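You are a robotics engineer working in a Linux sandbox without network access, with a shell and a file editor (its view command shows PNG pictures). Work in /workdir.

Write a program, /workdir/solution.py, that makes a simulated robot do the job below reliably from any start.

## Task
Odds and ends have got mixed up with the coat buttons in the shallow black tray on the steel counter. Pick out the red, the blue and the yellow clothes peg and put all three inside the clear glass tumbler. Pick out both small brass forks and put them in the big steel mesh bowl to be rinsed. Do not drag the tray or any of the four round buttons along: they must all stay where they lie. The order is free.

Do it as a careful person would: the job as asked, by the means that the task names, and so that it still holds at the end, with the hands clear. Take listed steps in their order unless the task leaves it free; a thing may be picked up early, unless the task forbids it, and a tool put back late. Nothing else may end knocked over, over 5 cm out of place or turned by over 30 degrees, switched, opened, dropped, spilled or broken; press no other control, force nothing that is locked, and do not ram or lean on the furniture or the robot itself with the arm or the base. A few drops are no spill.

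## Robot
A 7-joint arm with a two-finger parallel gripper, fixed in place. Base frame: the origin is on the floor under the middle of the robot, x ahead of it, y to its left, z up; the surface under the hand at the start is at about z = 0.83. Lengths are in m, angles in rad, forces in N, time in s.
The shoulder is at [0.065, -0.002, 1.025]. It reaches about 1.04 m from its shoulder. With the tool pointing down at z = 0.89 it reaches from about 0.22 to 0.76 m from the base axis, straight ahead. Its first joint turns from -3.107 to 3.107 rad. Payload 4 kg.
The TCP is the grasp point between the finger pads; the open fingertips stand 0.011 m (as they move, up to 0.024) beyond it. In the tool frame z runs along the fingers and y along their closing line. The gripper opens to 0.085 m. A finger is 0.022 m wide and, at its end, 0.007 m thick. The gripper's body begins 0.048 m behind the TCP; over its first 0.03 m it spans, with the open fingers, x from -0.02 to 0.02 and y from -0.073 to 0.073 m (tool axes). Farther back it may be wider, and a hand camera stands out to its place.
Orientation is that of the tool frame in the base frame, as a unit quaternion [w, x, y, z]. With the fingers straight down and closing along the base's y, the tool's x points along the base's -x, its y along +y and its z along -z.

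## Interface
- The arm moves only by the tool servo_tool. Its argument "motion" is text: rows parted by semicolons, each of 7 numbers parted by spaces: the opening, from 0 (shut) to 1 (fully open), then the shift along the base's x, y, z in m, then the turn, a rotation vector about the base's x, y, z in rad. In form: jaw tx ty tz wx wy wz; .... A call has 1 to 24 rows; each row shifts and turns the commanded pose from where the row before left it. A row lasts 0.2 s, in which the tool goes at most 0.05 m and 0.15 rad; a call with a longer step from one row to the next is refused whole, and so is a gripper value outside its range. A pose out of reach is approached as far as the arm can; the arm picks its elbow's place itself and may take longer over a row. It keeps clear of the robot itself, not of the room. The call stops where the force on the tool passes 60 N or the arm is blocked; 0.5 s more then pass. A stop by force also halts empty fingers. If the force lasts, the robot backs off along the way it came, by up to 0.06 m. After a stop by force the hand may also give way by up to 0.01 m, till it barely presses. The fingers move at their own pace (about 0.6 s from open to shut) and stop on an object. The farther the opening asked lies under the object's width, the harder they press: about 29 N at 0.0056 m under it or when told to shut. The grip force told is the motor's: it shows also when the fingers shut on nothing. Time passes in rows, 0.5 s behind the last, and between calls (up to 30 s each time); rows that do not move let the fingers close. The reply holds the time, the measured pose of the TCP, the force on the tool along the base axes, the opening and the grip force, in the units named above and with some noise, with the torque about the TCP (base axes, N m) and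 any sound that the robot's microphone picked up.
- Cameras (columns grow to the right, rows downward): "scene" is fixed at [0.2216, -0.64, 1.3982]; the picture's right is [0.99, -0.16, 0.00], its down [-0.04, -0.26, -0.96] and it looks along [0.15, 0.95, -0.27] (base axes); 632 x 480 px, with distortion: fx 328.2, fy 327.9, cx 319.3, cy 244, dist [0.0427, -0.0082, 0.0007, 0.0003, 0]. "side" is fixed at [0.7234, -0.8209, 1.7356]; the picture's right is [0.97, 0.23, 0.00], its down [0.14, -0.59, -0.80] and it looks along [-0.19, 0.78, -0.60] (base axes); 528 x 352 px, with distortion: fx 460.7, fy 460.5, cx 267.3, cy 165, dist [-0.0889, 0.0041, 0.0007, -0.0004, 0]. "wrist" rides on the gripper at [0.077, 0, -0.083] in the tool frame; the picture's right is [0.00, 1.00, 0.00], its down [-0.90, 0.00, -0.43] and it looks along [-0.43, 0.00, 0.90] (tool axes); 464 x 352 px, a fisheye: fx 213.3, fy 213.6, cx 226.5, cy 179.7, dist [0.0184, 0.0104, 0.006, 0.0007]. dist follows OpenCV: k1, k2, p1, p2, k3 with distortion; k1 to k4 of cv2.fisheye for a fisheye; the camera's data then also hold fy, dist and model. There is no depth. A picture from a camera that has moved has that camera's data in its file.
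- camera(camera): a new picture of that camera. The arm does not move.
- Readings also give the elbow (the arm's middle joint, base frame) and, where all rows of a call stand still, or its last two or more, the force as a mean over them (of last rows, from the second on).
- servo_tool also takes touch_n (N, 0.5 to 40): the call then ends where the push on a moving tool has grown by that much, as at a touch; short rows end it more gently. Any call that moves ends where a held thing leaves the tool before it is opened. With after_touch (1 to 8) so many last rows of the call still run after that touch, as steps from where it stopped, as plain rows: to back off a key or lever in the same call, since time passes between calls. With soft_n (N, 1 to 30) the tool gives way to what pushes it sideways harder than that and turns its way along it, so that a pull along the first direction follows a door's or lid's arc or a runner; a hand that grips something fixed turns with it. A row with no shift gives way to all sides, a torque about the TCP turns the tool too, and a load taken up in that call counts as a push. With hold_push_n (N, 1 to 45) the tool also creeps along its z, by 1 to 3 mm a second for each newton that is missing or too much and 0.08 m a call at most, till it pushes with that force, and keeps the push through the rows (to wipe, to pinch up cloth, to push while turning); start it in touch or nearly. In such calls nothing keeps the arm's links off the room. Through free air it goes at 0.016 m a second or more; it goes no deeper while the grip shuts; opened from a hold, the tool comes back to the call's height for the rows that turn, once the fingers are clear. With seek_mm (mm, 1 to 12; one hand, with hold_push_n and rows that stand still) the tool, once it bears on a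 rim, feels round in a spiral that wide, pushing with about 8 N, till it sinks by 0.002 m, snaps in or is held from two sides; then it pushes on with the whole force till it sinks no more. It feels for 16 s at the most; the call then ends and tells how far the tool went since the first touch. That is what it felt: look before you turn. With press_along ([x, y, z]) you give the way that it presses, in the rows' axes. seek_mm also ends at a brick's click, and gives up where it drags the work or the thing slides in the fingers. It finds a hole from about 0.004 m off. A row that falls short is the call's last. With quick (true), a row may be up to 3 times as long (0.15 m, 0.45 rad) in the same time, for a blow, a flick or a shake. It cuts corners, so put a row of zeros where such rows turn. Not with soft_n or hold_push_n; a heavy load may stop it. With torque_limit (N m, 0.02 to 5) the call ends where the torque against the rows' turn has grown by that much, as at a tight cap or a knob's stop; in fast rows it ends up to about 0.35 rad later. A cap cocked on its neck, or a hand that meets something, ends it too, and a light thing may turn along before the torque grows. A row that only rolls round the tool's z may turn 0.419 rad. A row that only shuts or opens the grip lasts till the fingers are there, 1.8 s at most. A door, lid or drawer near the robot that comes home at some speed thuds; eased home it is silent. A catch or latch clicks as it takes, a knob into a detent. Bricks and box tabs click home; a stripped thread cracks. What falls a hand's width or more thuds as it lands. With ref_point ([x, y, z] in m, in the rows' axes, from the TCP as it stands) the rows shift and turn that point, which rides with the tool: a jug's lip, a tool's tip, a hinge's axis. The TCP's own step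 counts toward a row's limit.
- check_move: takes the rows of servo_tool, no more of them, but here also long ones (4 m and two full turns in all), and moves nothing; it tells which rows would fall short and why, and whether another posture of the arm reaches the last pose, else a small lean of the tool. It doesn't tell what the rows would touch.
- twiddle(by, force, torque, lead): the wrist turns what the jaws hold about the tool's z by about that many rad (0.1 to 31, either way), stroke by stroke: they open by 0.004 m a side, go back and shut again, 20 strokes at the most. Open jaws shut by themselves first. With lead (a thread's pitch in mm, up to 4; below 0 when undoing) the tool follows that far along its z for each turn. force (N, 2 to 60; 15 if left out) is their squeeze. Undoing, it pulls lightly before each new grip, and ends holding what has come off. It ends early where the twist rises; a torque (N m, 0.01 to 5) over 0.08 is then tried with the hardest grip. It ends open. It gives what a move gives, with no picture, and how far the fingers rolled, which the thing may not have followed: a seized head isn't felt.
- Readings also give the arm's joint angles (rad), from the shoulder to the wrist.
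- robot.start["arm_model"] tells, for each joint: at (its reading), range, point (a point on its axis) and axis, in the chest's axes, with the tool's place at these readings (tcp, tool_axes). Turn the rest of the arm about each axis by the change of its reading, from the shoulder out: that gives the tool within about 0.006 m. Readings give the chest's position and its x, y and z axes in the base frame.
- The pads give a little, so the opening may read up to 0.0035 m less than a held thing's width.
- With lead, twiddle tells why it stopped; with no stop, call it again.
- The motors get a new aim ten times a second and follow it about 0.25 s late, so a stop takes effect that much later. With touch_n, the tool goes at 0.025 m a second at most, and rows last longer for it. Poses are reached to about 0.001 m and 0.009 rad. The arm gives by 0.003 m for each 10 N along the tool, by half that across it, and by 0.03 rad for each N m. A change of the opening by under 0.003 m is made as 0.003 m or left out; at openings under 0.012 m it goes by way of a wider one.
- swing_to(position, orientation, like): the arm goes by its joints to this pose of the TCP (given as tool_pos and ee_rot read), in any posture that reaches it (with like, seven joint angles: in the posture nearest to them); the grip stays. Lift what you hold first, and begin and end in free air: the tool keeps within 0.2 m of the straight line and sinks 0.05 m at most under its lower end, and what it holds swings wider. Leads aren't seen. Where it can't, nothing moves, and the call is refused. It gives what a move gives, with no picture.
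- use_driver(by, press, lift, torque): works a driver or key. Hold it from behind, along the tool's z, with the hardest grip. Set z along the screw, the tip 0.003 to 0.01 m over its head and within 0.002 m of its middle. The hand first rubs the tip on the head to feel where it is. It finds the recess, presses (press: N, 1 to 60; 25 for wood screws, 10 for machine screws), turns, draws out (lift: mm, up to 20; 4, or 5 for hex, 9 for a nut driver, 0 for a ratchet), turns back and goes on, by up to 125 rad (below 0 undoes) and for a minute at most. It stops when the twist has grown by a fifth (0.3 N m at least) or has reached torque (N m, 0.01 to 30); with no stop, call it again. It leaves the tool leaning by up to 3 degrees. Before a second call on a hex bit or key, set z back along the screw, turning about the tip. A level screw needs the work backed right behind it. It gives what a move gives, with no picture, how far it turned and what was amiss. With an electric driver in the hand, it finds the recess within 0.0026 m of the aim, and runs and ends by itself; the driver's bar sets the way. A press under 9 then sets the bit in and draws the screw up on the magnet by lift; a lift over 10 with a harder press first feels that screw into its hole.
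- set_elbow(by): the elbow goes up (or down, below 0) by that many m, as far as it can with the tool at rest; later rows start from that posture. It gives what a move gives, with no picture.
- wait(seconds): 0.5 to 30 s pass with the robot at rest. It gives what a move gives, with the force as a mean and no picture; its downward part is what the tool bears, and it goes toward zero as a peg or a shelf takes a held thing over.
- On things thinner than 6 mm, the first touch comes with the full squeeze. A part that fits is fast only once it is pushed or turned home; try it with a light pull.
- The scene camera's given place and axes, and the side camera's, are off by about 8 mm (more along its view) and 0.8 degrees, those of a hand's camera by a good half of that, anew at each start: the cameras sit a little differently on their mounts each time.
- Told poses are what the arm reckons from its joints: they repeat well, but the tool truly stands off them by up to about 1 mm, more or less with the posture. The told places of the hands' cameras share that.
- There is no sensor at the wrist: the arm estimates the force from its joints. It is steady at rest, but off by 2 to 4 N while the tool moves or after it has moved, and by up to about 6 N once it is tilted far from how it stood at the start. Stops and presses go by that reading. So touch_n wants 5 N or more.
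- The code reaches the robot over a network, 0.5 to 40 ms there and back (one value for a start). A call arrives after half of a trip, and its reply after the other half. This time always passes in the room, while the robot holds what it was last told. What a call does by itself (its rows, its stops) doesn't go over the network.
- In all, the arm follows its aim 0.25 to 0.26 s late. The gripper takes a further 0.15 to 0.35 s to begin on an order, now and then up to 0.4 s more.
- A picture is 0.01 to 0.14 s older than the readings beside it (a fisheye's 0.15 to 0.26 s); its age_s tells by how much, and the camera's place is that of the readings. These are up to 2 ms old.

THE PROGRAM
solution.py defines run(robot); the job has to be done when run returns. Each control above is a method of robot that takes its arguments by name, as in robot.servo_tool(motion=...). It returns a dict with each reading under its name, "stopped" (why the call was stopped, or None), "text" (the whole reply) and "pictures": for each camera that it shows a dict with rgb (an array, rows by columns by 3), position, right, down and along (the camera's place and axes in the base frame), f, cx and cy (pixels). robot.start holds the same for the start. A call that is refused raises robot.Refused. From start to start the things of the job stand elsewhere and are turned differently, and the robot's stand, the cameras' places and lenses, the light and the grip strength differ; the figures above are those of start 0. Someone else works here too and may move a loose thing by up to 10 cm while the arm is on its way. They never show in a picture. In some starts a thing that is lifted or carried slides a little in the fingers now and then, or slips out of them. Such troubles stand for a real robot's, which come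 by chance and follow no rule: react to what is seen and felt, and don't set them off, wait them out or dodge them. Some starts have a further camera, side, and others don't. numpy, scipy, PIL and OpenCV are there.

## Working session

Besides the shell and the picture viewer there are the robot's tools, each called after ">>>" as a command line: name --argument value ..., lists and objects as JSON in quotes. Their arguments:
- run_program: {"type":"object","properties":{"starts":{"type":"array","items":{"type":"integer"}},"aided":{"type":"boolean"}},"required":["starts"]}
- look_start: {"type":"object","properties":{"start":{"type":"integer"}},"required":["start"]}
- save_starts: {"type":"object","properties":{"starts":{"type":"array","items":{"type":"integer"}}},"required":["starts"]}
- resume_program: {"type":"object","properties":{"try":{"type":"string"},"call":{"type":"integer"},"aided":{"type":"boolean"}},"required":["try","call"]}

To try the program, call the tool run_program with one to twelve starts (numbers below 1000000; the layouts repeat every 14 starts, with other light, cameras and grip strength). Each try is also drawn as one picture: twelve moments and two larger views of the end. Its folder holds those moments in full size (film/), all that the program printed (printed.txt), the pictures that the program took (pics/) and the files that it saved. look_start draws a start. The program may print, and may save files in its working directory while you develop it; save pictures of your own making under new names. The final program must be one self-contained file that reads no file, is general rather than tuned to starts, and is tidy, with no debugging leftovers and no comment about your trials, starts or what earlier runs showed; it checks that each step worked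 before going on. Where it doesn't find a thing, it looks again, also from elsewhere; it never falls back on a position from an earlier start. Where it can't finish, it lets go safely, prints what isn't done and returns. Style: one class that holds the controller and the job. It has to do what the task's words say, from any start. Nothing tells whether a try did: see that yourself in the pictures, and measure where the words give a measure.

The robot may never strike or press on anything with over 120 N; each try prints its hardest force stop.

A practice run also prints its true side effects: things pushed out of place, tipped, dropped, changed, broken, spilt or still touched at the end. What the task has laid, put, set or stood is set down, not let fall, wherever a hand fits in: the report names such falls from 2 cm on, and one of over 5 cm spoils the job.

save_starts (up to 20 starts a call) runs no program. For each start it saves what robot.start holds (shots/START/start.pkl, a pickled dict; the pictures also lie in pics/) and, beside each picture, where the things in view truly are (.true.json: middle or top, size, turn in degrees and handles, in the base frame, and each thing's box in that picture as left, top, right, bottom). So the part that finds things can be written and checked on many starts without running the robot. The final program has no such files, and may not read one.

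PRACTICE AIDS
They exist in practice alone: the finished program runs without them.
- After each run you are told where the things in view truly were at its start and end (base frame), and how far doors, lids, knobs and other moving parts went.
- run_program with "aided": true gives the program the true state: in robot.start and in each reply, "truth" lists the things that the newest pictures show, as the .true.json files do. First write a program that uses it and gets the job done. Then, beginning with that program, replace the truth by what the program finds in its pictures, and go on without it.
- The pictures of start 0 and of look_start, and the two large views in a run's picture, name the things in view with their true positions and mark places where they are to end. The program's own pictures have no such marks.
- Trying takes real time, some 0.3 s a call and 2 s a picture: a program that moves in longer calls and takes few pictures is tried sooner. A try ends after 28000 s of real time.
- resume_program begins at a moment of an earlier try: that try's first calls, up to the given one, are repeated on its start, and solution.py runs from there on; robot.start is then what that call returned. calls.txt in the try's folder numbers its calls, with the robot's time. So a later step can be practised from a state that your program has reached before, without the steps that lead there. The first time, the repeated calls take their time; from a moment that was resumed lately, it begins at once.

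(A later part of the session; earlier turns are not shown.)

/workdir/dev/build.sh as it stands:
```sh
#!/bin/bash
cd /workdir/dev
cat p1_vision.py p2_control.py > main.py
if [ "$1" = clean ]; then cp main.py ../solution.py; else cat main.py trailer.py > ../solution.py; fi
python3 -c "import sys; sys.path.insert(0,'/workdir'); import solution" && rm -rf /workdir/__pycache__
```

View /workdir/dev/m.png

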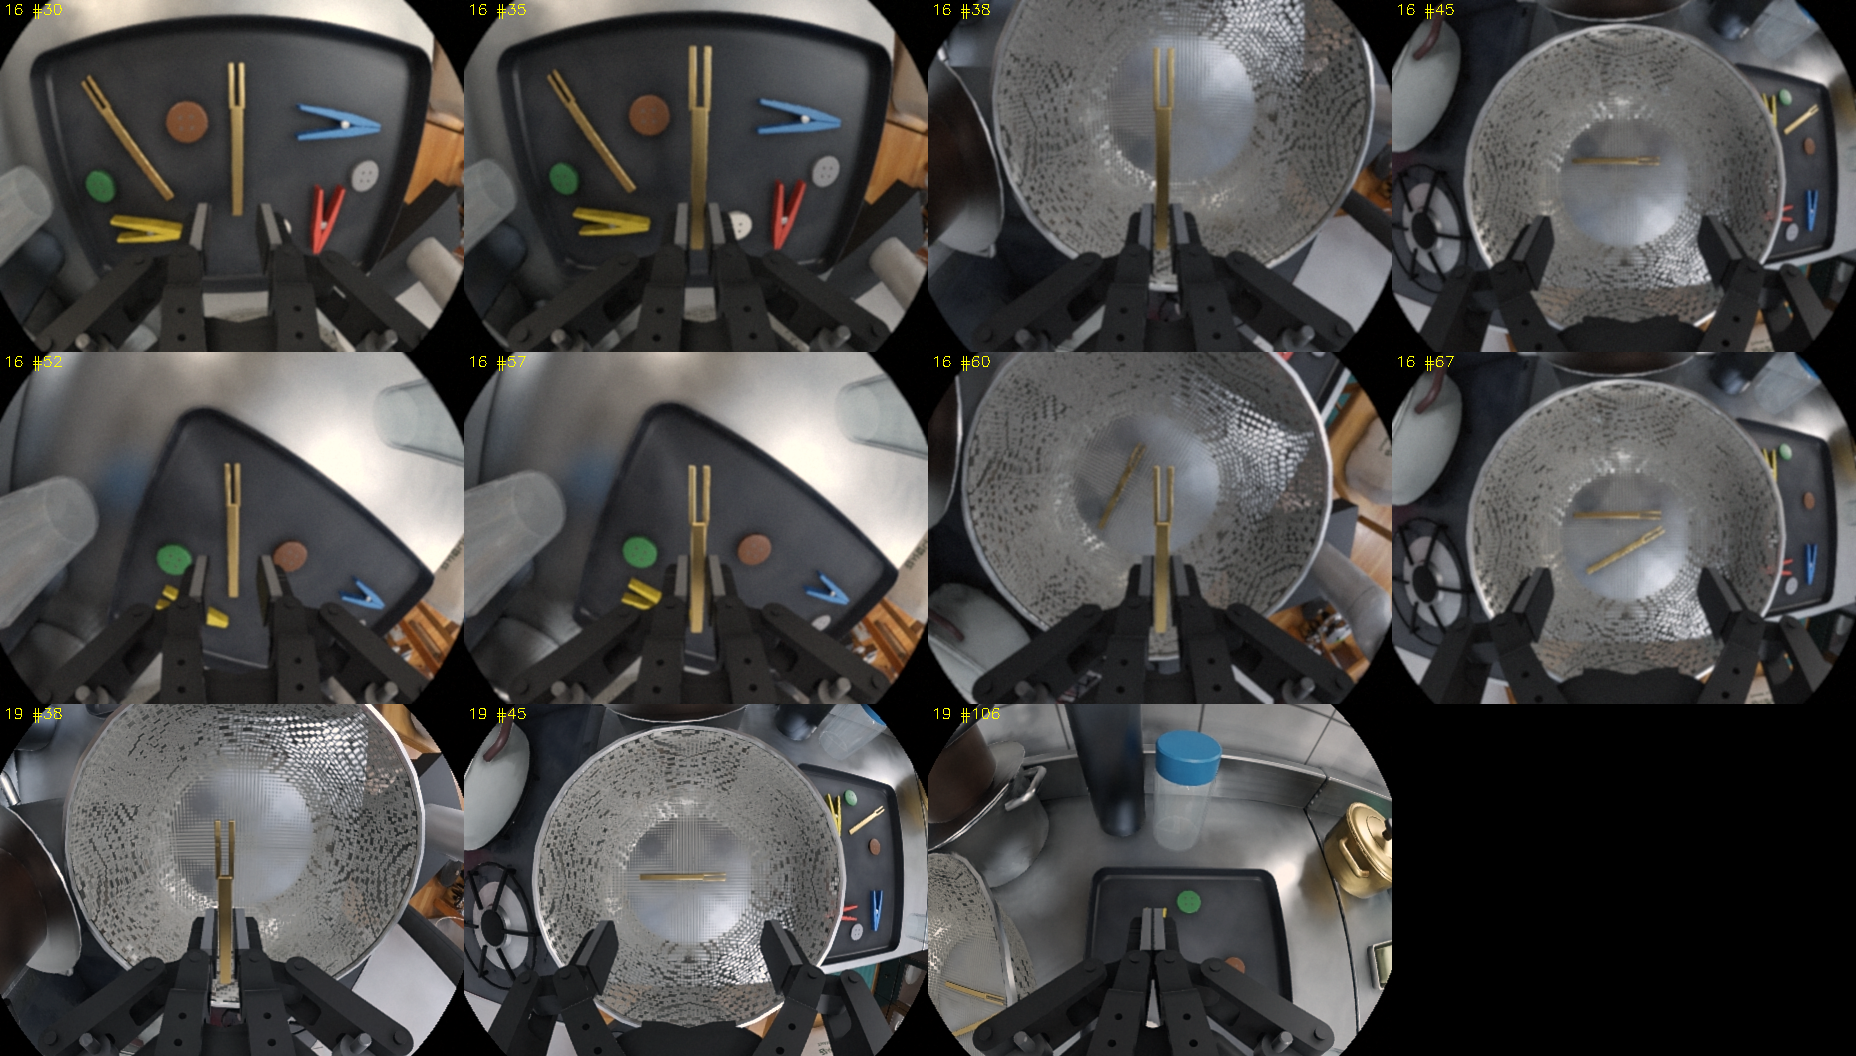

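```bash
cd /workdir/dev && wc -l p1_vision.py p2_control.py trailer.py build.sh && cat p1_vision.py
```

```text
  523 p1_vision.py
  422 p2_control.py
   69 trailer.py
    5 build.sh
 1019 total
"""Sort the clothes pegs into the glass tumbler and the brass forks into the mesh bowl.

The tray is found in the fixed cameras' pictures; everything else is measured with the
hand camera, whose mount is calibrated on the coat buttons. A peg is longer than the
tumbler is wide, so it is taken by its nose with the hand tilted and let in upright.
"""
from collections import Counter, namedtuple

import cv2
import numpy as np
from scipy.optimize import least_squares
from scipy.spatial.transform import Rotation

UP = np.array([0.0, 0.0, 1.0])

# Sizes of the things, in m. Heights count from the counter.
COUNTER_Z = 0.83
TRAY_HALF = np.array([0.16, 0.12])
TRAY_FLOOR, TRAY_RIM = 0.004, 0.025
BOWL_RADIUS, BOWL_FLOOR, BOWL_RIM = 0.152, 0.005, 0.126
BOWL_WALL = [(0.075, BOWL_FLOOR), (0.135, 0.08), (0.14, BOWL_RIM + 0.004)]
GLASS_RADIUS, GLASS_FOOT_RADIUS, GLASS_RIM = 0.030, 0.025, 0.11
PEG_LENGTH, PEG_NOSE, PEG_TAILS, PEG_THICK = 0.072, 0.006, 0.026, 0.011
FORK_LENGTH, FORK_WIDTH, FORK_THICK = 0.12, 0.01, 0.004
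BUTTON_RADIUS, BUTTON_THICK, BUTTON_SEEN = 0.015, 0.006, 0.005
THICKNESS = {"red": PEG_THICK, "blue": PEG_THICK, "yellow": PEG_THICK, "brass": FORK_THICK, "button": BUTTON_THICK}
# Heights allowed for the unmeasured things around the work, and behind the tray.
CLUTTER, SHELVES = 0.16, 0.7

# Colours: lowest and highest hue in degrees, least saturation, least chroma.
COLOURS = {
    "red": (-16, 12, 0.36, 0.10),
    "blue": (200, 228, 0.33, 0.11),
    "yellow": (45, 64, 0.42, 0.12),
    "brass": (28, 46, 0.22, 0.08),
    "green": (105, 160, 0.22, 0.07),
}
PEGS = ("blue", "yellow", "red")
KINDS = ("brass",) + PEGS
FORKS = 2

# The hand, in tool axes.
FINGER_TIP = 0.024
PAD_HALF = 0.011
FULL_OPENING = 0.085
CAMERA_PLACE = np.array([0.077, 0.0, -0.083])
CAMERA_PITCH = np.radians(25)

# How the hand works.
HEADROOM, HOVER, HIGHEST = 0.02, 0.05, 0.42
PINCH_OPENING = 0.028
TOUCH = 7.0
BITE = 0.014
NOSE_TILTS = np.radians([50, 42, 34])
MOST_STEPS = 20
PLAIN_POSTURE = [0.1, 0.0, 1.6, 0.0, 1.1, 0.0]
UPRIGHT = np.radians(84)
# Views for the calibration: along and across the tray, height, turn, tilt.
TRAY_VIEWS = [(-0.04, 0.0, 0.33, 0.0, 0.44), (0.02, -0.05, 0.26, -1.2, 0.1),
              (-0.09, -0.02, 0.25, 0.35, 0.78), (0.0, 0.06, 0.29, 1.05, 0.17)]

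# A pose of the tool: pointing down with its camera side to the heading, then turned
# by the level rotation vector lean.
Pose = namedtuple("Pose", "place heading lean")
# A small thing lying about. For a peg the heading runs from the nose to the tails.
Thing = namedtuple("Thing", "kind place heading length width")


class Setback(Exception):
    """A step did not work; the job looks afresh and tries again."""


# ---------------------------------------------------------------- geometry

def wrap(angle):
    return (angle + np.pi) % (2 * np.pi) - np.pi


def ahead(heading):
    return np.array([np.cos(heading), np.sin(heading), 0.0])


def left_of(heading):
    return ahead(heading + np.pi / 2)


def at_height(places, z):
    flat = np.asarray(places, float)[..., :2]
    return np.concatenate([flat, np.full_like(flat[..., :1], z)], -1)


def gap(a, b):
    """Horizontal distance between places."""
    return np.linalg.norm(np.asarray(a)[..., :2] - np.asarray(b)[..., :2], axis=-1)


def azimuth(place):
    return np.arctan2(place[1], place[0])


def in_frame(thing, points):
    """Coordinates of points along a thing and across it, from its middle."""
    return (points - thing.place) @ ahead(thing.heading), (points - thing.place) @ left_of(thing.heading)


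def outside(thing, points):
    """How far points lie outside a thing's outline; negative within it."""
    along, across = in_frame(thing, points)
    if thing.kind == "button":
        return np.hypot(along, across) - BUTTON_RADIUS
    return np.maximum(np.abs(along) - thing.length / 2, np.abs(across) - thing.width / 2)


def spin(vector):
    return cv2.Rodrigues(np.asarray(vector, float))[0]


def spin_vector(matrix):
    return Rotation.from_matrix(matrix).as_rotvec()


def axes_of(pose):
    return spin(pose.lean) @ np.column_stack([ahead(pose.heading), -left_of(pose.heading), -UP])


def pose_with(point, place, heading, tilt):
    """The pose that has a point of the hand at place, its fingers tilted towards the heading."""
    pose = Pose(place, heading, -tilt * left_of(heading))
    return pose._replace(place=place - axes_of(pose) @ point)


def pinch_at(place, heading, tilt):
    """The pose that has the lowest edge of the shut fingertips at place."""
    return pose_with([-PAD_HALF * np.sign(tilt), 0, FINGER_TIP], place, heading, tilt)


def raised(pose, by):
    return pose._replace(place=pose.place + by * UP)


def line(start, end, stride=0.03):
    """The poses of a straight move, one for each row."""
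    turn = np.hypot(end.heading - start.heading, np.linalg.norm(end.lean - start.lean))
    count = int(max(np.linalg.norm(end.place - start.place) / stride, turn / 0.11)) + 1
    return [Pose(*(a + (b - a) * share for a, b in zip(start, end))) for share in np.arange(1, count + 1) / count]


def ends_of(thing):
    """The two ends of a thing; of a peg the nose comes first."""
    return thing.place + np.outer([-0.5, 0.5], ahead(thing.heading)) * thing.length


def floor_under(thing):
    return thing.place[2] - THICKNESS[thing.kind] / 2


def square_grid(centre, half, step):
    """Points of a level grid, as rows by columns by 3; columns run along x."""
    ticks = np.arange(-round(half / step), round(half / step) + 1) * step
    x, y = np.meshgrid(ticks, ticks)
    return np.stack([x, y, np.zeros_like(x)], -1) + centre


def finger_reach(opening):
    """How far the fingertips stand beyond the TCP; they swing back as they open."""
    link = 0.057
    return FINGER_TIP - link + np.sqrt(link ** 2 - (opening / 2 - 0.005) ** 2)


def hand_blocks(opening):
    """The hand as blocks in tool axes, each given by its eight corners."""
    def block(x, front_y, front_z, back_y, back_z):
        return np.array([[(a, b, z) for a in x for b in y]
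                         for y, z in ((front_y, front_z), (back_y, back_z))])

    half, tip = opening / 2, finger_reach(opening)
    pad, backing = (half, half + 0.0075), (half, half + 0.0135)
    finger = [block((-PAD_HALF, PAD_HALF), pad, tip, pad, tip - 0.039),
              block((-0.008, 0.008), backing, tip - 0.008, backing, tip - 0.044),
              block((-0.02, 0.02), (half, half + 0.033), tip - 0.041, (0.005, 0.073), -0.07)]
    body = [block((-0.02, 0.02), (-0.073, 0.073), -0.07, (-0.04, 0.04), -0.108),
            block((-0.055, -0.02), (-0.02, 0.02), -0.087, (-0.02, 0.02), -0.124),
            block((0.04, 0.1), (-0.016, 0.016), -0.086, (-0.016, 0.016), -0.125),
            block((0.03, 0.083), (-0.048, 0.048), -0.146, (-0.048, 0.048), -0.173),
            block((-0.037, 0.037), (-0.037, 0.037), -0.108, (-0.046, 0.046), -0.33)]
    return finger + [b * [1, -1, 1] for b in finger] + body


def hand_points(opening):
    """Points that fill the hand's blocks, in tool axes."""
    def fill(a, b, count):
        return np.concatenate([a + (b - a) * k for k in np.linspace(0, 1, count)])

    points = []
    for block in hand_blocks(opening):
        edges = fill(block[:1], block[1:], 8)
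        points.append(fill(fill(edges[:, 0], edges[:, 1], 3), fill(edges[:, 2], edges[:, 3], 3), 4))
    return np.concatenate(points)


# ---------------------------------------------------------------- pictures

def develop(picture):
    """A picture with its colour cast taken out, and what is needed to measure in it."""
    rgb = picture["rgb"].astype(np.float32) / 255
    pixels = rgb[(rgb.max(-1) < 0.92) & (rgb.min(-1) > 0.2)]
    gain = np.ones(3, np.float32)
    for spread in (0.3, 0.2, 0.12):
        greys = pixels[np.ptp(pixels * gain, axis=1) < spread * pixels.max(1)]
        if len(greys) > 500:
            gain = 1 / np.median(greys / greys.mean(1, keepdims=True), axis=0)
    view = dict(picture, rgb=rgb * gain, seen=np.ones(rgb.shape[:2], np.uint8),
                position=np.array(picture["position"], float),
                axes=np.column_stack([picture["right"], picture["down"], picture["along"]]))
    if view.get("model") == "fisheye":
        rows, columns = np.indices(rgb.shape[:2])
        view["seen"][np.hypot(columns - view["cx"], rows - view["cy"]) > 1.07 * view["f"]] = 0
    return view


def remounted(view, mount):
    """The view with its camera shifted and turned by mount, in the camera's own axes."""
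    return dict(view, position=view["position"] + view["axes"] @ mount[:3],
                axes=view["axes"] @ spin(mount[3:]))


def project(view, points):
    """Pixels of points in the base frame; those behind the camera land far outside."""
    x, y, z = np.moveaxis((points - view["position"]) @ view["axes"], -1, 0)
    k = view.get("dist", np.zeros(5))
    if view.get("model") == "fisheye":
        radius = np.hypot(x, y) + 1e-9
        angle = np.minimum(np.arctan2(radius, z), 1.7)
        scale = angle * np.polyval([k[3], k[2], k[1], k[0], 1], angle ** 2) / radius
        u, v = x * scale, y * scale
    else:
        depth = np.maximum(z, 0.5 * np.hypot(x, y) + 1e-6)
        x, y = x / depth, y / depth
        r2 = x * x + y * y
        scale = np.polyval([k[4], k[1], k[0], 1], r2)
        u = x * scale + 2 * k[2] * x * y + k[3] * (r2 + 2 * x * x)
        v = y * scale + 2 * k[3] * x * y + k[2] * (r2 + 2 * y * y)
    return np.stack([view["f"] * u + view["cx"], view.get("fy", view["f"]) * v + view["cy"]], -1)


def sample(image, pixels):
    """Image values at pixels, which come as rows by columns by 2."""
    return cv2.remap(image, pixels.astype(np.float32), None, cv2.INTER_LINEAR)


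def rectify(view, points):
    """Colours at a grid of points, and which of the points the view shows."""
    pixels = project(view, points)
    return sample(view["rgb"], pixels), sample(view["seen"], pixels) > 0


def coloured(rgb, colour, strictness=1.0):
    """Mask of the pixels that have one of COLOURS."""
    low, high, saturation, chroma = COLOURS[colour]
    h, s, v = np.moveaxis(cv2.cvtColor(rgb, cv2.COLOR_RGB2HSV), -1, 0)
    return ((h - low) % 360 < high - low) & (s > saturation * strictness) & (s * v > chroma * strictness)


def disc(radius):
    return cv2.getStructuringElement(cv2.MORPH_ELLIPSE, (2 * radius + 1,) * 2)


def blobs(mask, join, least):
    """Masks of the patches in mask with at least so many pixels, bridging small gaps."""
    count, labels = cv2.connectedComponents(cv2.dilate(mask.astype(np.uint8), disc(join)))
    sizes = np.bincount(labels[mask], minlength=count)
    return [mask & (labels == label) for label in range(1, count) if sizes[label] >= least]


def peaks(score, apart, count):
    """Indices of the highest local maxima of a score map, best first."""
    tops = np.argwhere(score >= cv2.dilate(score, disc(apart)))
    return [tuple(top) for top in tops[np.argsort(-score[tuple(tops.T)])[:count]]]


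def climb(score, start, step, least):
    """Pattern search for the maximum of score, which takes an array of candidates."""
    best, step = np.array(start, float), np.array(step, float)
    moves = np.stack(np.meshgrid(*[np.arange(-2, 3)] * len(best)), -1).reshape(-1, len(best))
    while True:
        candidates = best + moves * step
        values = score(candidates)
        best = candidates[np.argmax(values)]
        if step[0] <= least:
            return best, values.max()
        step = step / 2


# ---------------------------------------------------------------- the tray and what lies about

def tray_candidates(views, counter):
    """Places of dark patches of the tray's size with its colours inside, best first."""
    step = 0.005
    points = square_grid(np.array([0.1, 0.0, counter + TRAY_FLOOR]), 0.95, step)
    radius = gap(square_grid(np.zeros(3), 0.24, step), np.zeros(3))
    inner, ring = radius < TRAY_HALF[1], np.abs(radius - TRAY_HALF[0] - 0.04) < 0.02
    score = np.zeros(points.shape[:2], np.float32)
    for view in views:
        rgb, seen = rectify(view, points)
        dark = (seen & (rgb.max(-1) < 0.38)).astype(np.float32)
        on_dark = seen & (cv2.blur(dark, (15, 15)) > 0.45)
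        colours = sum(cv2.dilate((coloured(rgb, colour, 0.8) & on_dark).astype(np.uint8), disc(22))
                      for colour in COLOURS)
        fill, border = (cv2.filter2D(image, -1, (mask / mask.sum()).astype(np.float32))
                        for image, mask in ((dark, inner), (seen - dark, ring)))
        score += (fill * border * (colours + 1) / (len(COLOURS) + 1)) ** 2
    return [points[top] for top in peaks(score, 30, 3) if score[top] > 0.02]


def fit_tray(views, centre, counter):
    """The tray near centre, by its rim in views from above, and how well that rim shows."""
    along = np.linspace(-0.85, 0.85, 16)[:, None]
    sides = [(normal * TRAY_HALF + along * normal[::-1] * TRAY_HALF, np.tile(normal, (len(along), 1)))
             for normal in np.array([(1, 0), (0, 1), (-1, 0), (0, -1)])]
    rim, normals = (np.concatenate(part) @ [1, 1j] for part in zip(*sides))
    images = [np.dstack([np.log(cv2.GaussianBlur(view["rgb"].max(-1), (0, 0), 1.0) + 0.03), view["seen"]])
              for view in views]

    def contrast(candidates, reach):
        middles, turns = (candidates[:, :2] @ [1, 1j])[:, None], np.exp(1j * candidates[:, 2:])
        flat = middles + np.stack([rim + reach * normals, rim - reach * normals])[:, None] * turns
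        points = np.stack([flat.real, flat.imag, np.full(flat.shape, counter + TRAY_RIM)], -1)
        steps = []
        for view, image in zip(views, images):
            outer, inner = (sample(image, pixels) for pixels in project(view, points))
            steps.append(np.tanh(outer[..., 0] - inner[..., 0]) * outer[..., 1] * inner[..., 1])
        return np.mean(steps, axis=(0, 2))

    places = square_grid(centre, 0.12, 0.012).reshape(-1, 3)
    rough = np.concatenate([at_height(places, heading) for heading in np.radians(np.arange(0, 180, 6))])
    fits = []
    for best in rough[np.argsort(-contrast(rough, 0.012))[:6]]:
        for reach in (0.008, 0.003):
            best, quality = climb(lambda poses: contrast(poses, reach), best, [0.003, 0.003, 0.02], 0.001)
        fits.append((best, quality))
    best, quality = max(fits, key=lambda fit: fit[1])
    inwards = best[2] if ahead(best[2])[:2] @ best[:2] > 0 else best[2] + np.pi
    return Thing("tray", at_height(best, counter), wrap(inwards), *(2 * TRAY_HALF)), quality


def find_buttons(view, tray, counter):
    """The round light things that lie free on the dark tray."""
    step = 0.001
    points = square_grid(at_height(tray.place, counter + TRAY_FLOOR + BUTTON_SEEN), 0.2, step)
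    rgb, seen = rectify(view, points)
    value = cv2.GaussianBlur(rgb.max(-1), (0, 0), 1.0)
    raised = cv2.morphologyEx(value, cv2.MORPH_TOPHAT, disc(22))
    solid = cv2.morphologyEx(cv2.morphologyEx(raised, cv2.MORPH_CLOSE, disc(3)), cv2.MORPH_OPEN, disc(10))
    found = []
    for core in blobs(solid > 0.08, 0, 300):
        middle = points[core].mean(0)
        for _ in range(3):
            distance = gap(points, middle)
            near, around = distance < BUTTON_RADIUS + 0.005, np.abs(distance - BUTTON_RADIUS - 0.006) < 0.001
            ground, top = np.median(value[around]), np.median(value[distance < 0.012])
            weight = np.clip((value[near] - ground) / max(top - ground, 0.01) * 4 - 1, 0, 1)
            weight[distance[near] < 0.01] = 1
            middle = weight @ points[near] / weight.sum()
        radius = step * np.sqrt(weight.sum() / np.pi)
        if (top > ground + 0.08 and abs(radius - BUTTON_RADIUS - 0.001) < 0.0025 and seen[near].all()
                and np.percentile(value[around], 97) < (top + ground) / 2 and outside(tray, middle) < -0.01):
            found.append(Thing("button", middle - (BUTTON_SEEN - BUTTON_THICK / 2) * UP, 0.0, 2 * radius, 2 * radius))
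    return found


def calibrate(views, tray, counter):
    """Mount error of the hand camera and height of the counter, from views of the buttons."""
    marks, sightings = [], []
    for view in views:
        for button in find_buttons(view, tray, counter):
            button = at_height(button.place, counter + TRAY_FLOOR + BUTTON_SEEN)
            if not any(gap(button, mark) < 0.025 for mark in marks):
                marks.append(button)
            sightings.append((view, int(np.argmin(gap(marks, button))), project(view, button)))
    if len(sightings) < 2 * len(marks) + 2:
        return None

    def misfit(x):
        z = counter + x[6] + TRAY_FLOOR + BUTTON_SEEN
        places = x[7:].reshape(-1, 2)
        errors = [project(remounted(view, x[:6]), at_height(places[index], z)) - pixel
                  for view, index, pixel in sightings]
        return np.concatenate([np.ravel(errors) / 0.5, x[:7] / ([0.005] * 3 + [0.008] * 3 + [0.01])])

    start = np.concatenate([np.zeros(7), np.array(marks)[:, :2].ravel()])
    fit = least_squares(misfit, start, loss="soft_l1", f_scale=1.5, x_scale=0.01)
    return fit.x[:6], counter + fit.x[6]


def outline_of(kind, points):
    """A thing's middle, heading, length and width from the points that it covers."""
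    middle = points.mean(0)
    axis = np.linalg.eigh(np.cov((points - middle)[:, :2].T))[1][:, 1]
    heading = np.arctan2(axis[1], axis[0])
    along, across = (points - middle) @ ahead(heading), (points - middle) @ left_of(heading)
    first, last = np.percentile(along, [0.3, 99.7])
    ends = across[along < 0.7 * first + 0.3 * last], across[along > 0.3 * first + 0.7 * last]
    place = middle + ahead(heading) * (first + last) / 2
    if ends[0].std() > ends[1].std():
        heading = wrap(heading + np.pi)
    return Thing(kind, place, heading, last - first, np.ptp(np.percentile(across, [1, 99])))


def strips(points, width, least):
    """Splits points into straight strips, for thin things that touch or cross."""
    found = []
    while len(points) >= least:
        best = np.zeros(len(points), bool)
        for heading in np.radians(np.arange(0, 180, 2)):
            across = points @ left_of(heading)
            ordered = np.sort(across)
            start = ordered[np.argmax(np.searchsorted(ordered, ordered + width) - np.arange(len(ordered)))]
            inside = (across >= start) & (across <= start + width)
            if inside.sum() > best.sum():
                best = inside
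        if best.sum() < least:
            break
        found.append(points[best])
        points = points[~best]
    return found


def find_things(view, kind, centre, half, floor):
    """Pegs of one colour, or forks, that lie on a level floor within half of centre."""
    step = 0.001
    thickness = FORK_THICK if kind == "brass" else PEG_THICK
    points = square_grid(at_height(centre, floor + thickness / 2), half, step)
    rgb, seen = rectify(view, points)
    found = []
    for blob in blobs(coloured(rgb, kind) & seen, 2, 300):
        if blob.sum() > 3500:
            continue
        if kind == "brass":
            whole = outline_of(kind, points[blob])
            parts = [points[blob]] if whole.width < 0.018 else strips(points[blob], 0.012, 450)
            things = [outline_of(kind, part) for part in parts]
            found += [thing for thing in things if 0.095 < thing.length < 0.14]
        else:
            thing = outline_of(kind, points[blob])
            if 0.055 < thing.length < 0.095 and 0.008 < thing.width < 0.045:
                found.append(thing)
    return found


# ---------------------------------------------------------------- the tumbler and the bowl

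def edge_field(view):
    """Per pixel the doubled direction of the local edge, of length 1 where it stands out of the grain."""
    grey = cv2.GaussianBlur(np.sqrt(view["rgb"].mean(-1) + 0.02), (0, 0), 0.8)
    dx, dy = cv2.Scharr(grey, -1, 1, 0), cv2.Scharr(grey, -1, 0, 1)
    xx, xy, yy = (cv2.GaussianBlur(product, (0, 0), 1.0) for product in (dx * dx, dx * dy, dy * dy))
    seen = cv2.erode(view["seen"], disc(3))
    grain = np.percentile((xx + yy)[seen > 0], 30)
    return np.dstack([xx - yy, 2 * xy]) * (seen / (xx + yy + 4 * grain))[..., None].astype(np.float32)


def line_support(view, field, points, tangents):
    """For each row of points, how well edges in the picture run along the tangents there."""
    pixels = project(view, points)
    run = (project(view, points + 1e-4 * tangents) - pixels) @ [1, 1j]
    expected = -(run / (np.abs(run) + 1e-12)) ** 2
    edge = sample(field, pixels) @ [1, 1j]
    agreement = (edge * expected.conj()).real / (np.abs(edge) + 1e-6)
    return (np.abs(edge) * (np.maximum(agreement, 0) ** 4 - 0.19)).mean(1) / 0.81


def ring_support(view, field, centres, radius, z, count):
    angles = np.linspace(0, 2 * np.pi, count, endpoint=False)
    spokes = np.array([ahead(angle) for angle in angles])
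    return line_support(view, field, np.c_[centres[:, :2], np.full(len(centres), z)][:, None] + radius * spokes,
                        np.cross(UP, spokes))


def glass_support(view, field, centres, counter):
    """How well the outline of a tumbler standing at each of the centres shows in the view."""
    rim = ring_support(view, field, centres, GLASS_RADIUS, counter + GLASS_RIM, 40)
    foot = ring_support(view, field, centres, GLASS_FOOT_RADIUS, counter + 0.003, 24)
    feet = np.c_[centres[:, :2], np.full(len(centres), counter)]
    towards = (view["position"] - feet)[:, :2] @ [1, 1j]
    flare = (GLASS_RADIUS - GLASS_FOOT_RADIUS) / GLASS_RIM
    graze = (GLASS_FOOT_RADIUS + flare * (view["position"][2] - counter)) / (np.abs(towards) + 1e-6)
    heights = np.linspace(0.01, GLASS_RIM - 0.01, 10)[:, None]
    sides = 0
    for sign in (1, -1):
        angle = np.angle(towards) + sign * np.arccos(np.minimum(graze, 1))
        spoke = np.c_[np.cos(angle), np.sin(angle), np.zeros(len(angle))][:, None]
        wall = UP + flare * spoke
        sides = sides + line_support(view, field, feet[:, None] + GLASS_FOOT_RADIUS * spoke + heights * wall, wall) / 2
    share = 0.3 * np.clip(2 * (1 - graze), 0, 1)
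    return (1 - share) * (0.7 * rim + 0.3 * foot) + share * sides


def bowl_support(view, field, centres, counter):
    return ring_support(view, field, centres, BOWL_RADIUS, counter + BOWL_RIM, 90)


def find_round(views, support, places, counter, count=1, allowed=True):
    """The best of a grid of places by their support in the views, refined: (place, score)."""
    fields = [edge_field(view) for view in views]

    def score(centres):
        return np.concatenate([
            np.mean([support(view, field, part, counter) for view, field in zip(views, fields)], axis=0)
            for part in np.array_split(centres, len(centres) // 5000 + 1)])

    scores = np.full(places.shape[:2], -1, np.float32)
    allowed = np.broadcast_to(allowed, scores.shape)
    scores[allowed] = score(places[allowed])
    fits = [climb(score, places[top][:2], [0.002] * 2, 0.0005) for top in peaks(scores, 6, count + 3)]
    return [(at_height(place, counter), value) for place, value in sorted(fits, key=lambda fit: -fit[1])[:count]]


def pegs_within(view, glass):
    """Colours of the pegs that a view from above shows inside the tumbler."""
    points = square_grid(glass + 0.05 * UP, 0.03, 0.001)
    rgb, seen = rectify(view, points)
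    within = seen & (gap(points, glass) < 0.024)
    return {colour for colour in PEGS if (coloured(rgb, colour, 0.8) & within).sum() > 40}
```

```bash
cd /workdir/dev && cat p2_control.py
```

```text
# ---------------------------------------------------------------- the controller and the job

class Sorter:
    """Moves the arm among the things it has seen, and does the job with it."""

    def __init__(self, robot):
        self.robot = robot
        self.troubles = (Setback, robot.Refused)
        self.reading = robot.start
        self.opening = FULL_OPENING
        self.mount = np.zeros(6)
        self.counter = COUNTER_Z
        self.floor_error = 0.0
        self.tray = self.bowl = self.glass = None
        self.lying, self.in_bowl, self.in_glass = [], [], set()
        self.held = self.held_ends = None
        self.failures = Counter()

    # ---- sensing

    def frame(self):
        """Measured place and axes of the tool."""
        quaternion = np.roll(self.reading["ee_rot"], -1)
        return np.array(self.reading["tool_pos"]), Rotation.from_quat(quaternion).as_matrix()

    def pose(self):
        place, axes = self.frame()
        lean = np.cross(axes[:, 2], UP) / np.sinc(np.arccos(np.clip(-axes[2, 2], -1, 1)) / np.pi)
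        return Pose(place, azimuth(spin(-lean) @ axes[:, 0]), lean)

    def look(self):
        """A view from the hand camera, with the fingers marked as unseen."""
        view = remounted(develop(self.robot.camera(camera="wrist")["pictures"]["wrist"]), self.mount)
        place, axes = self.frame()
        for block in hand_blocks(self.reading["gripper_width"])[:7]:
            corners = project(view, block.reshape(-1, 3) @ axes.T + place)
            cv2.fillConvexPoly(view["seen"], cv2.convexHull(corners.astype(np.int32)), 0)
        return view

    def gripping(self):
        return self.opening == 0 and self.reading["gripper_width"] > 0.002

    # ---- what is in the way

    def relief(self, points, skip):
        """The height at each of the points that the hand has to stay above."""
        along, across = in_frame(self.tray, points)
        beyond = outside(self.tray, points)
        height = np.full(len(points), CLUTTER)
        if self.glass is not None:
            for place, reach in ((self.tray.place, 0.2), (self.glass, 0.09), (self.bowl, 0.17)):
                depth, side = in_frame(self.tray, place)
                height[(np.abs(across - side) < reach) & (along < depth + reach)] = 0
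        if skip is not None and outside(self.tray, skip.place) > 0:
            height[gap(points, skip.place) < 0.11] = 0
        height[beyond < 0.006] = TRAY_RIM + 0.003
        height[beyond < -0.012] = TRAY_FLOOR
        height[along > TRAY_HALF[0] + 0.025] = SHELVES
        if self.bowl is not None:
            radius = gap(points, self.bowl)
            wall = np.interp(radius, *zip(*BOWL_WALL))
            height = np.where(radius < BOWL_RADIUS + 0.006, wall, height)
        if self.glass is not None:
            height[gap(points, self.glass) < GLASS_RADIUS + 0.008] = GLASS_RIM + 0.003
        height += self.counter
        for thing in self.lying + self.in_bowl:
            if thing is not skip:
                under = outside(thing, points) < 0.002
                height[under] = np.maximum(height[under], floor_under(thing) + THICKNESS[thing.kind] + 0.001)
        return height

    def clearance(self, pose, points, skip=None):
        """How far points in tool axes stay above everything but skip, at this pose."""
        points = points @ axes_of(pose).T + pose.place
        return (points[:, 2] - self.relief(points, skip)).min()

    # ---- moving

    def rows(self, poses):
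        """The rows of a motion from where the tool stands through the poses."""
        place, axes = self.frame()
        rows = []
        for pose in poses:
            row = [self.opening / FULL_OPENING, *(pose.place - place), *spin_vector(axes_of(pose) @ axes.T)]
            rows.append(" ".join(f"{value:.5f}" for value in row))
            place, axes = pose.place, axes_of(pose)
        return rows

    def servo(self, poses, **guards):
        """Runs through the poses, one a row, and comes to rest; gives the reason if it is stopped."""
        rows = self.rows(poses + poses[-1:])
        for first in range(0, len(rows), 24):
            self.reading = self.robot.servo_tool(motion=";".join(rows[first:first + 24]), **guards)
            if self.reading["stopped"]:
                return self.reading["stopped"]
        return None

    def move(self, poses):
        stopped = self.servo(poses)
        if stopped:
            raise Setback(f"the move was stopped: {stopped}")
        if np.linalg.norm(self.pose().place - poses[-1].place) > 0.01:
            raise Setback("the move fell short")

    def rise(self, by):
        self.move(line(self.pose(), raised(self.pose(), by), 0.015))

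    def lower(self, goal, past=0.0):
        """Goes down to goal, or creeps so far past it, unless it touches; gives the height left."""
        start = self.pose()
        goal = goal._replace(heading=start.heading + wrap(goal.heading - start.heading))
        near = raised(goal, min(0.005, start.place[2] - goal.place[2]))
        self.servo(line(start, near, 0.02) + line(near, raised(goal, -past), 0.0012), touch_n=TOUCH)
        return self.pose().place[2] - goal.place[2]

    def grip(self, opening):
        self.opening = opening
        self.reading = self.robot.servo_tool(motion=f"{opening / FULL_OPENING:.5f} 0 0 0 0 0 0")

    def within_reach(self, poses):
        rows = self.rows(poses[::-len(poses) // 24][::-1])
        return "would fall short" not in self.robot.check_move(motion=";".join(rows))["text"]

    def route(self, goal, hover):
        """Poses up, across and down to hover above goal, if the arm can go on from there to goal."""
        start = self.pose()
        points = hand_points(max(self.opening, self.reading["gripper_width"]))
        if self.held:
            points = np.concatenate([points, np.linspace(*self.held_ends, 8)])
        short = wrap(goal.heading - start.heading)
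        for turn in (short, short - np.copysign(2 * np.pi, short))[:1 + (abs(short) > 1)]:
            end = raised(goal, hover)._replace(heading=start.heading + turn)
            lacks = [(pose.place[2], HEADROOM - self.clearance(pose, points)) for pose in line(start, end, 0.015)]
            cruise = max([z + lack for z, lack in lacks if lack > 0], default=0)
            up, over = (raised(pose, max(cruise - pose.place[2], 0)) for pose in (start, end))
            poses = line(start, up, 0.02) + [up] + line(up, over) + [over] + line(over, end, 0.02)
            if cruise < self.counter + HIGHEST and self.within_reach(poses + line(end, raised(end, -hover))):
                return poses
        return None

    def approach(self, goals, hover=0.0, skip=None):
        """Goes to hover above the first of the goals that is clear and within reach, and gives it."""
        points = hand_points(max(self.opening, PINCH_OPENING))
        goals = [goal for goal in goals if self.clearance(goal, points, skip) >= 0][:20]
        for afresh in (False, True):
            if afresh and goals:
                self.swing_over(self.tray.place)
            for goal in goals:
                poses = self.route(goal, hover)
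                if poses:
                    self.move(poses)
                    return goal
        raise Setback("there is no clear way within reach")

    def swing_over(self, place):
        """Brings the hand high over place with the arm in its plain posture."""
        way = azimuth(place)
        pose = pose_with(CAMERA_PLACE, at_height(place, self.counter + 0.44) - 0.05 * ahead(way), way, CAMERA_PITCH)
        if self.pose().place[2] < pose.place[2] - 0.02:
            self.rise(pose.place[2] - self.pose().place[2])
        quaternion = np.roll(Rotation.from_matrix(axes_of(pose)).as_quat(), 1)
        self.reading = self.robot.swing_to(position=pose.place.tolist(), orientation=quaternion.tolist(),
                                           like=[float(way), *PLAIN_POSTURE])
        self.move([self.pose()])

    def look_from(self, place, height, turn=0.0, tilt=CAMERA_PITCH):
        """A view with the camera at a height over place; turn counts from the tray's heading."""
        self.approach([pose_with(CAMERA_PLACE, at_height(place, self.counter + height + more),
                                 self.tray.heading + turn + aside, tilt + lean)
                       for more in (0, 0.04, 0.08) for lean in (0, 0.25) for aside in (0, -0.5, 0.5)])
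        return self.look()

    # ---- finding things

    def near_tray(self, along, across):
        return self.tray.place + along * ahead(self.tray.heading) + across * left_of(self.tray.heading)

    def find_tray(self):
        fixed = [develop(picture) for name, picture in self.robot.start["pictures"].items() if name != "wrist"]
        around = [0.55 * ahead(way) for way in (0, -0.7, 0.7, -1.4, 1.4)]
        for place in tray_candidates(fixed, self.counter)[:1] + around:
            self.swing_over(place)
            view = self.look()
            for centre in [place] + tray_candidates([view], self.counter):
                tray, quality = fit_tray([view], centre, self.counter)
                if quality > 0.25:
                    self.tray = tray
                    return view
        raise Setback("the tray was not found")

    def survey(self):
        """Finds the tray, calibrates the hand camera over it, and finds the bowl and the tumbler."""
        views = [self.find_tray()]
        views += [self.look_from(self.near_tray(along, across), height, turn, tilt)
                  for along, across, height, turn, tilt in TRAY_VIEWS]
        self.mount, self.counter = calibrate(views[1:], self.tray, self.counter)
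        views = [remounted(view, self.mount) for view in views]
        self.tray = fit_tray(views[1:], self.tray.place, self.counter)[0]
        views += [self.look_from(self.near_tray(-0.06, across), 0.35) for across in (0.22, -0.2)]
        self.find_bowl(views)
        self.find_glass(views)

    def find_bowl(self, views):
        places = square_grid(self.tray.place, 0.5, 0.004)
        for place, score in find_round(views[-2:], bowl_support, places, self.counter, 3):
            self.bowl = place
            return

    def find_glass(self, views):
        places = square_grid(self.tray.place, 0.44, 0.004)
        along, across = in_frame(self.tray, places)
        free = (outside(self.tray, places) > 0.015) & (gap(places, self.bowl) > BOWL_RADIUS) & (np.abs(along) < 0.17)
        for place, _ in find_round(views, glass_support, places, self.counter, 4, free):
            if self.inspect_glass(place):
                return
        raise Setback("the tumbler was not found")

    def inspect_glass(self, place):
        """Looks down into the tumbler near place, and notes where it is and what it holds."""
        for _ in range(4):
            view = self.look_from(place, 0.28, 0.6 * wrap(azimuth(place) - self.tray.heading))
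            found, score = find_round([view], glass_support, square_grid(place, 0.12, 0.003), self.counter)[0]
            if score < 0.3:
                return False
            if gap(found, place) < 0.012:
                self.glass = found
                self.in_glass = pegs_within(view, found)
                return True
            place = found
        return False

    def inspect_tray(self):
        self.opening = FULL_OPENING
        view = self.look_from(self.near_tray(-0.03, 0), 0.32)
        floor = self.counter + TRAY_FLOOR
        things = [thing for kind in KINDS for thing in find_things(view, kind, self.tray.place, 0.2, floor)]
        self.lying = [thing for thing in things + find_buttons(view, self.tray, self.counter)
                      if outside(self.tray, thing.place) < 0]
        if abs(self.reading["joint angles"][2]) > 0.5:
            self.reading = self.robot.set_elbow(by=0.2)

    def inspect_bowl(self):
        self.opening = FULL_OPENING
        view = self.look_from(self.bowl, 0.3)
        self.bowl = find_round([view], bowl_support, square_grid(self.bowl, 0.12, 0.004), self.counter)[0][0]
        self.in_bowl = find_things(view, "brass", self.bowl, 0.12, self.counter + BOWL_FLOOR)

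    # ---- picking and placing

    def upright_grasps(self, thing):
        """Grasps from straight above, the lowest first."""
        shifts = (0, -0.01, 0.01, -0.02, 0.02, -0.035, 0.035) if thing.kind == "brass" else (-0.018, -0.027, -0.008)
        headings = sorted((thing.heading, thing.heading + np.pi), key=lambda way: abs(wrap(way - azimuth(thing.place))))
        grasps = [pinch_at(at_height(thing.place + shift * ahead(thing.heading), floor_under(thing) + 0.001), heading, 0)
                  for shift in shifts for heading in headings]
        points = np.concatenate([hand_points(PINCH_OPENING), hand_points(0.0)])
        grasps = [raised(pose, max(0, 0.0005 - self.clearance(pose, points, thing))) for pose in grasps]
        return sorted((pose for pose in grasps if pose.place[2] < thing.place[2] + FINGER_TIP + TRAY_RIM),
                      key=lambda pose: round(pose.place[2] - thing.place[2], 4))

    def nose_grasps(self, peg):
        """Grasps with the hand tilted, so that the peg sticks out from the fingertips."""
        bite = at_height(peg.place + (BITE - PEG_LENGTH / 2) * ahead(peg.heading), floor_under(peg) + 0.001)
        points = np.concatenate([hand_points(PINCH_OPENING), hand_points(0.0)])
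        return [pose for pose in (pinch_at(bite, peg.heading, tilt) for tilt in NOSE_TILTS)
                if self.clearance(pose, points, peg) >= 0]

    def pick(self, thing, grasps):
        """Takes the thing by one of the poses that grasps gives for it, and lifts it."""
        self.opening = PINCH_OPENING
        for _ in range(5):
            goal = self.approach(grasps(thing), HOVER, thing)
            seen = find_things(self.look(), thing.kind, thing.place, 0.1, floor_under(thing))
            if not seen:
                raise Setback("it is not where it was")
            fresh = min(seen, key=lambda other: gap(other.place, thing.place))
            self.lying = [fresh if other is thing else other for other in self.lying]
            thing = fresh
            close = [pose for pose in grasps(thing) if gap(pose.place, goal.place) < 0.005
                     and np.linalg.norm(axes_of(pose) - axes_of(goal)) < 0.12]
            if close:
                break
        else:
            raise Setback("it does not lie still")
        if close[0].lean.any():
            left = self.lower(raised(close[0], self.floor_error + 0.001))
        else:
            left = self.lower(close[0], 0.01)
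            self.rise(0.0015)
            if abs(left) < 0.005:
                self.floor_error = left + 0.0015
        if left > 0.005:
            raise Setback("the fingers met something on the way down")
        self.grip(0.0)
        if not self.gripping():
            raise Setback("the fingers shut on nothing")
        place, axes = self.frame()
        self.held, self.held_ends = thing, (ends_of(thing) - place) @ axes
        self.lying = [other for other in self.lying if other is not thing]
        self.rise(HOVER)
        self.look()

    def level_poses(self, middle, heading):
        """The pose that lays the held thing level with its middle there, the hand at the heading."""
        first, last = self.held_ends
        tilt = np.arctan((last - first)[2] / (last - first)[0])
        tilt = tilt if tilt > 0.2 else 0.0
        place = pose_with((first + last) / 2, middle, heading, tilt).place
        pose = pinch_at(middle + (0.0015 - THICKNESS[self.held.kind] / 2) * UP, heading, tilt)
        return pose._replace(place=at_height(place, pose.place[2]))

    def set_down(self, goal):
        if self.lower(goal, 0.01) > 0.015:
            raise Setback("it met something on the way down")
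        self.rise(0.0015)
        self.grip(PINCH_OPENING)
        self.held = None
        self.rise(HOVER)

    def lay_in_tray(self):
        """Sets the held thing down where the tray is free; a peg so that its nose can be got at."""
        flip = np.pi * (self.held_ends[1, 0] < self.held_ends[0, 0])
        options = []
        for turn in (0, -0.4, 0.4, -0.8, 0.8, -1.5):
            for along in np.arange(-0.1, 0.11, 0.02):
                for across in np.arange(-0.08, 0.09, 0.02):
                    z = self.counter + TRAY_FLOOR + THICKNESS[self.held.kind] / 2
                    laid = self.held._replace(place=at_height(self.near_tray(along, across), z),
                                              heading=self.tray.heading + turn)
                    body = np.linspace(*ends_of(laid), 8)
                    room = min([outside(other, body).min() for other in self.lying]
                               + [-outside(self.tray, body).max() - 0.01, 0.04])
                    if room > 0.022:
                        options.append((0.01 * abs(turn + 0.4) + 0.05 * gap(laid.place, self.pose().place) - room, laid))
        spots = [laid for _, laid in sorted(options, key=lambda option: option[0])]
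        goals = [self.level_poses(laid.place, laid.heading + flip) for laid in spots
                 if laid.kind == "brass" or len(self.nose_grasps(laid)) == len(NOSE_TILTS)]
        self.set_down(self.approach(goals, HOVER))

    def bowl_fork(self, fork):
        self.pick(fork, self.upright_grasps)
        way = self.pose().heading
        middle = at_height(self.bowl, self.counter + BOWL_FLOOR + FORK_THICK / 2)
        goals = [self.level_poses(middle + side * left_of(way + turn) - 0.01 * ahead(way + turn), way + turn)
                 for turn in (0, 0.5, -0.5, 1, -1, 1.5, -1.5) for side in (0.025, -0.025, 0.04, -0.04, 0)]
        goal = self.approach(goals, BOWL_RIM + 0.02)
        self.look()
        self.set_down(goal)
        self.inspect_bowl()

    def drop_poses(self):
        """Poses that hold the peg upright in the tumbler's mouth, the fingertips just over the rim."""
        nose, tails = self.held_ends
        tilt = np.arctan2(*(tails - nose)[[2, 0]]) - UPRIGHT
        foot = at_height(self.glass, self.counter + GLASS_RIM - (0.035 if self.in_glass else 0.05))
        poses = []
        for turn in np.radians([135, -135, 120, -120, 150, -150, 105, -105, 90, -90, 165, -165, 70, -70, 45, -45]):
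            pose = pose_with(tails, foot, azimuth(self.glass) + turn, tilt)
            tips = pinch_at(at_height(self.glass, self.counter + GLASS_RIM + 0.004), pose.heading, tilt)
            poses.append(raised(pose, max(0, tips.place[2] - pose.place[2])))
        return poses

    def glass_peg(self, peg):
        if not self.nose_grasps(peg):
            self.pick(peg, self.upright_grasps)
            self.lay_in_tray()
            return
        self.pick(peg, self.nose_grasps)
        for _ in range(5):
            goal = self.approach(self.drop_poses(), 0.065)
            found, score = find_round([self.look()], glass_support, square_grid(self.glass, 0.12, 0.003), self.counter)[0]
            still, self.glass = gap(found, self.glass) < 0.006, found
            if still:
                break
        self.lower(goal)
        self.look()
        self.grip(0.024)
        self.held = None
        self.move([self.pose()])
        self.look()
        self.rise(0.06)
        self.look()
        self.opening = FULL_OPENING
        self.inspect_glass(self.glass)

    def let_go(self):
        """Empties the hand without letting anything fall."""
        self.look()
        if self.held and self.gripping():
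            self.rise(0.02)
            self.lay_in_tray()
        else:
            self.held = None
            self.grip(PINCH_OPENING)
            self.rise(HOVER)

    # ---- the job

    def work(self):
        self.survey()
        for _ in range(12):
            self.inspect_tray()
            wanted = [thing for thing in self.lying if thing.kind != "button"]
            if not wanted:
                break
            thing = min(wanted, key=lambda thing: self.failures[thing.kind] // 2)
            try:
                if thing.kind == "brass":
                    self.bowl_fork(thing)
                else:
                    self.glass_peg(thing)
            except self.troubles as trouble:
                print(str(trouble)[:80])
                self.failures[thing.kind] += 1
                self.let_go()
        print("in the tumbler:", sorted(self.in_glass), "forks in the bowl:", len(self.in_bowl))


def run(robot):
    Sorter(robot).work()
```

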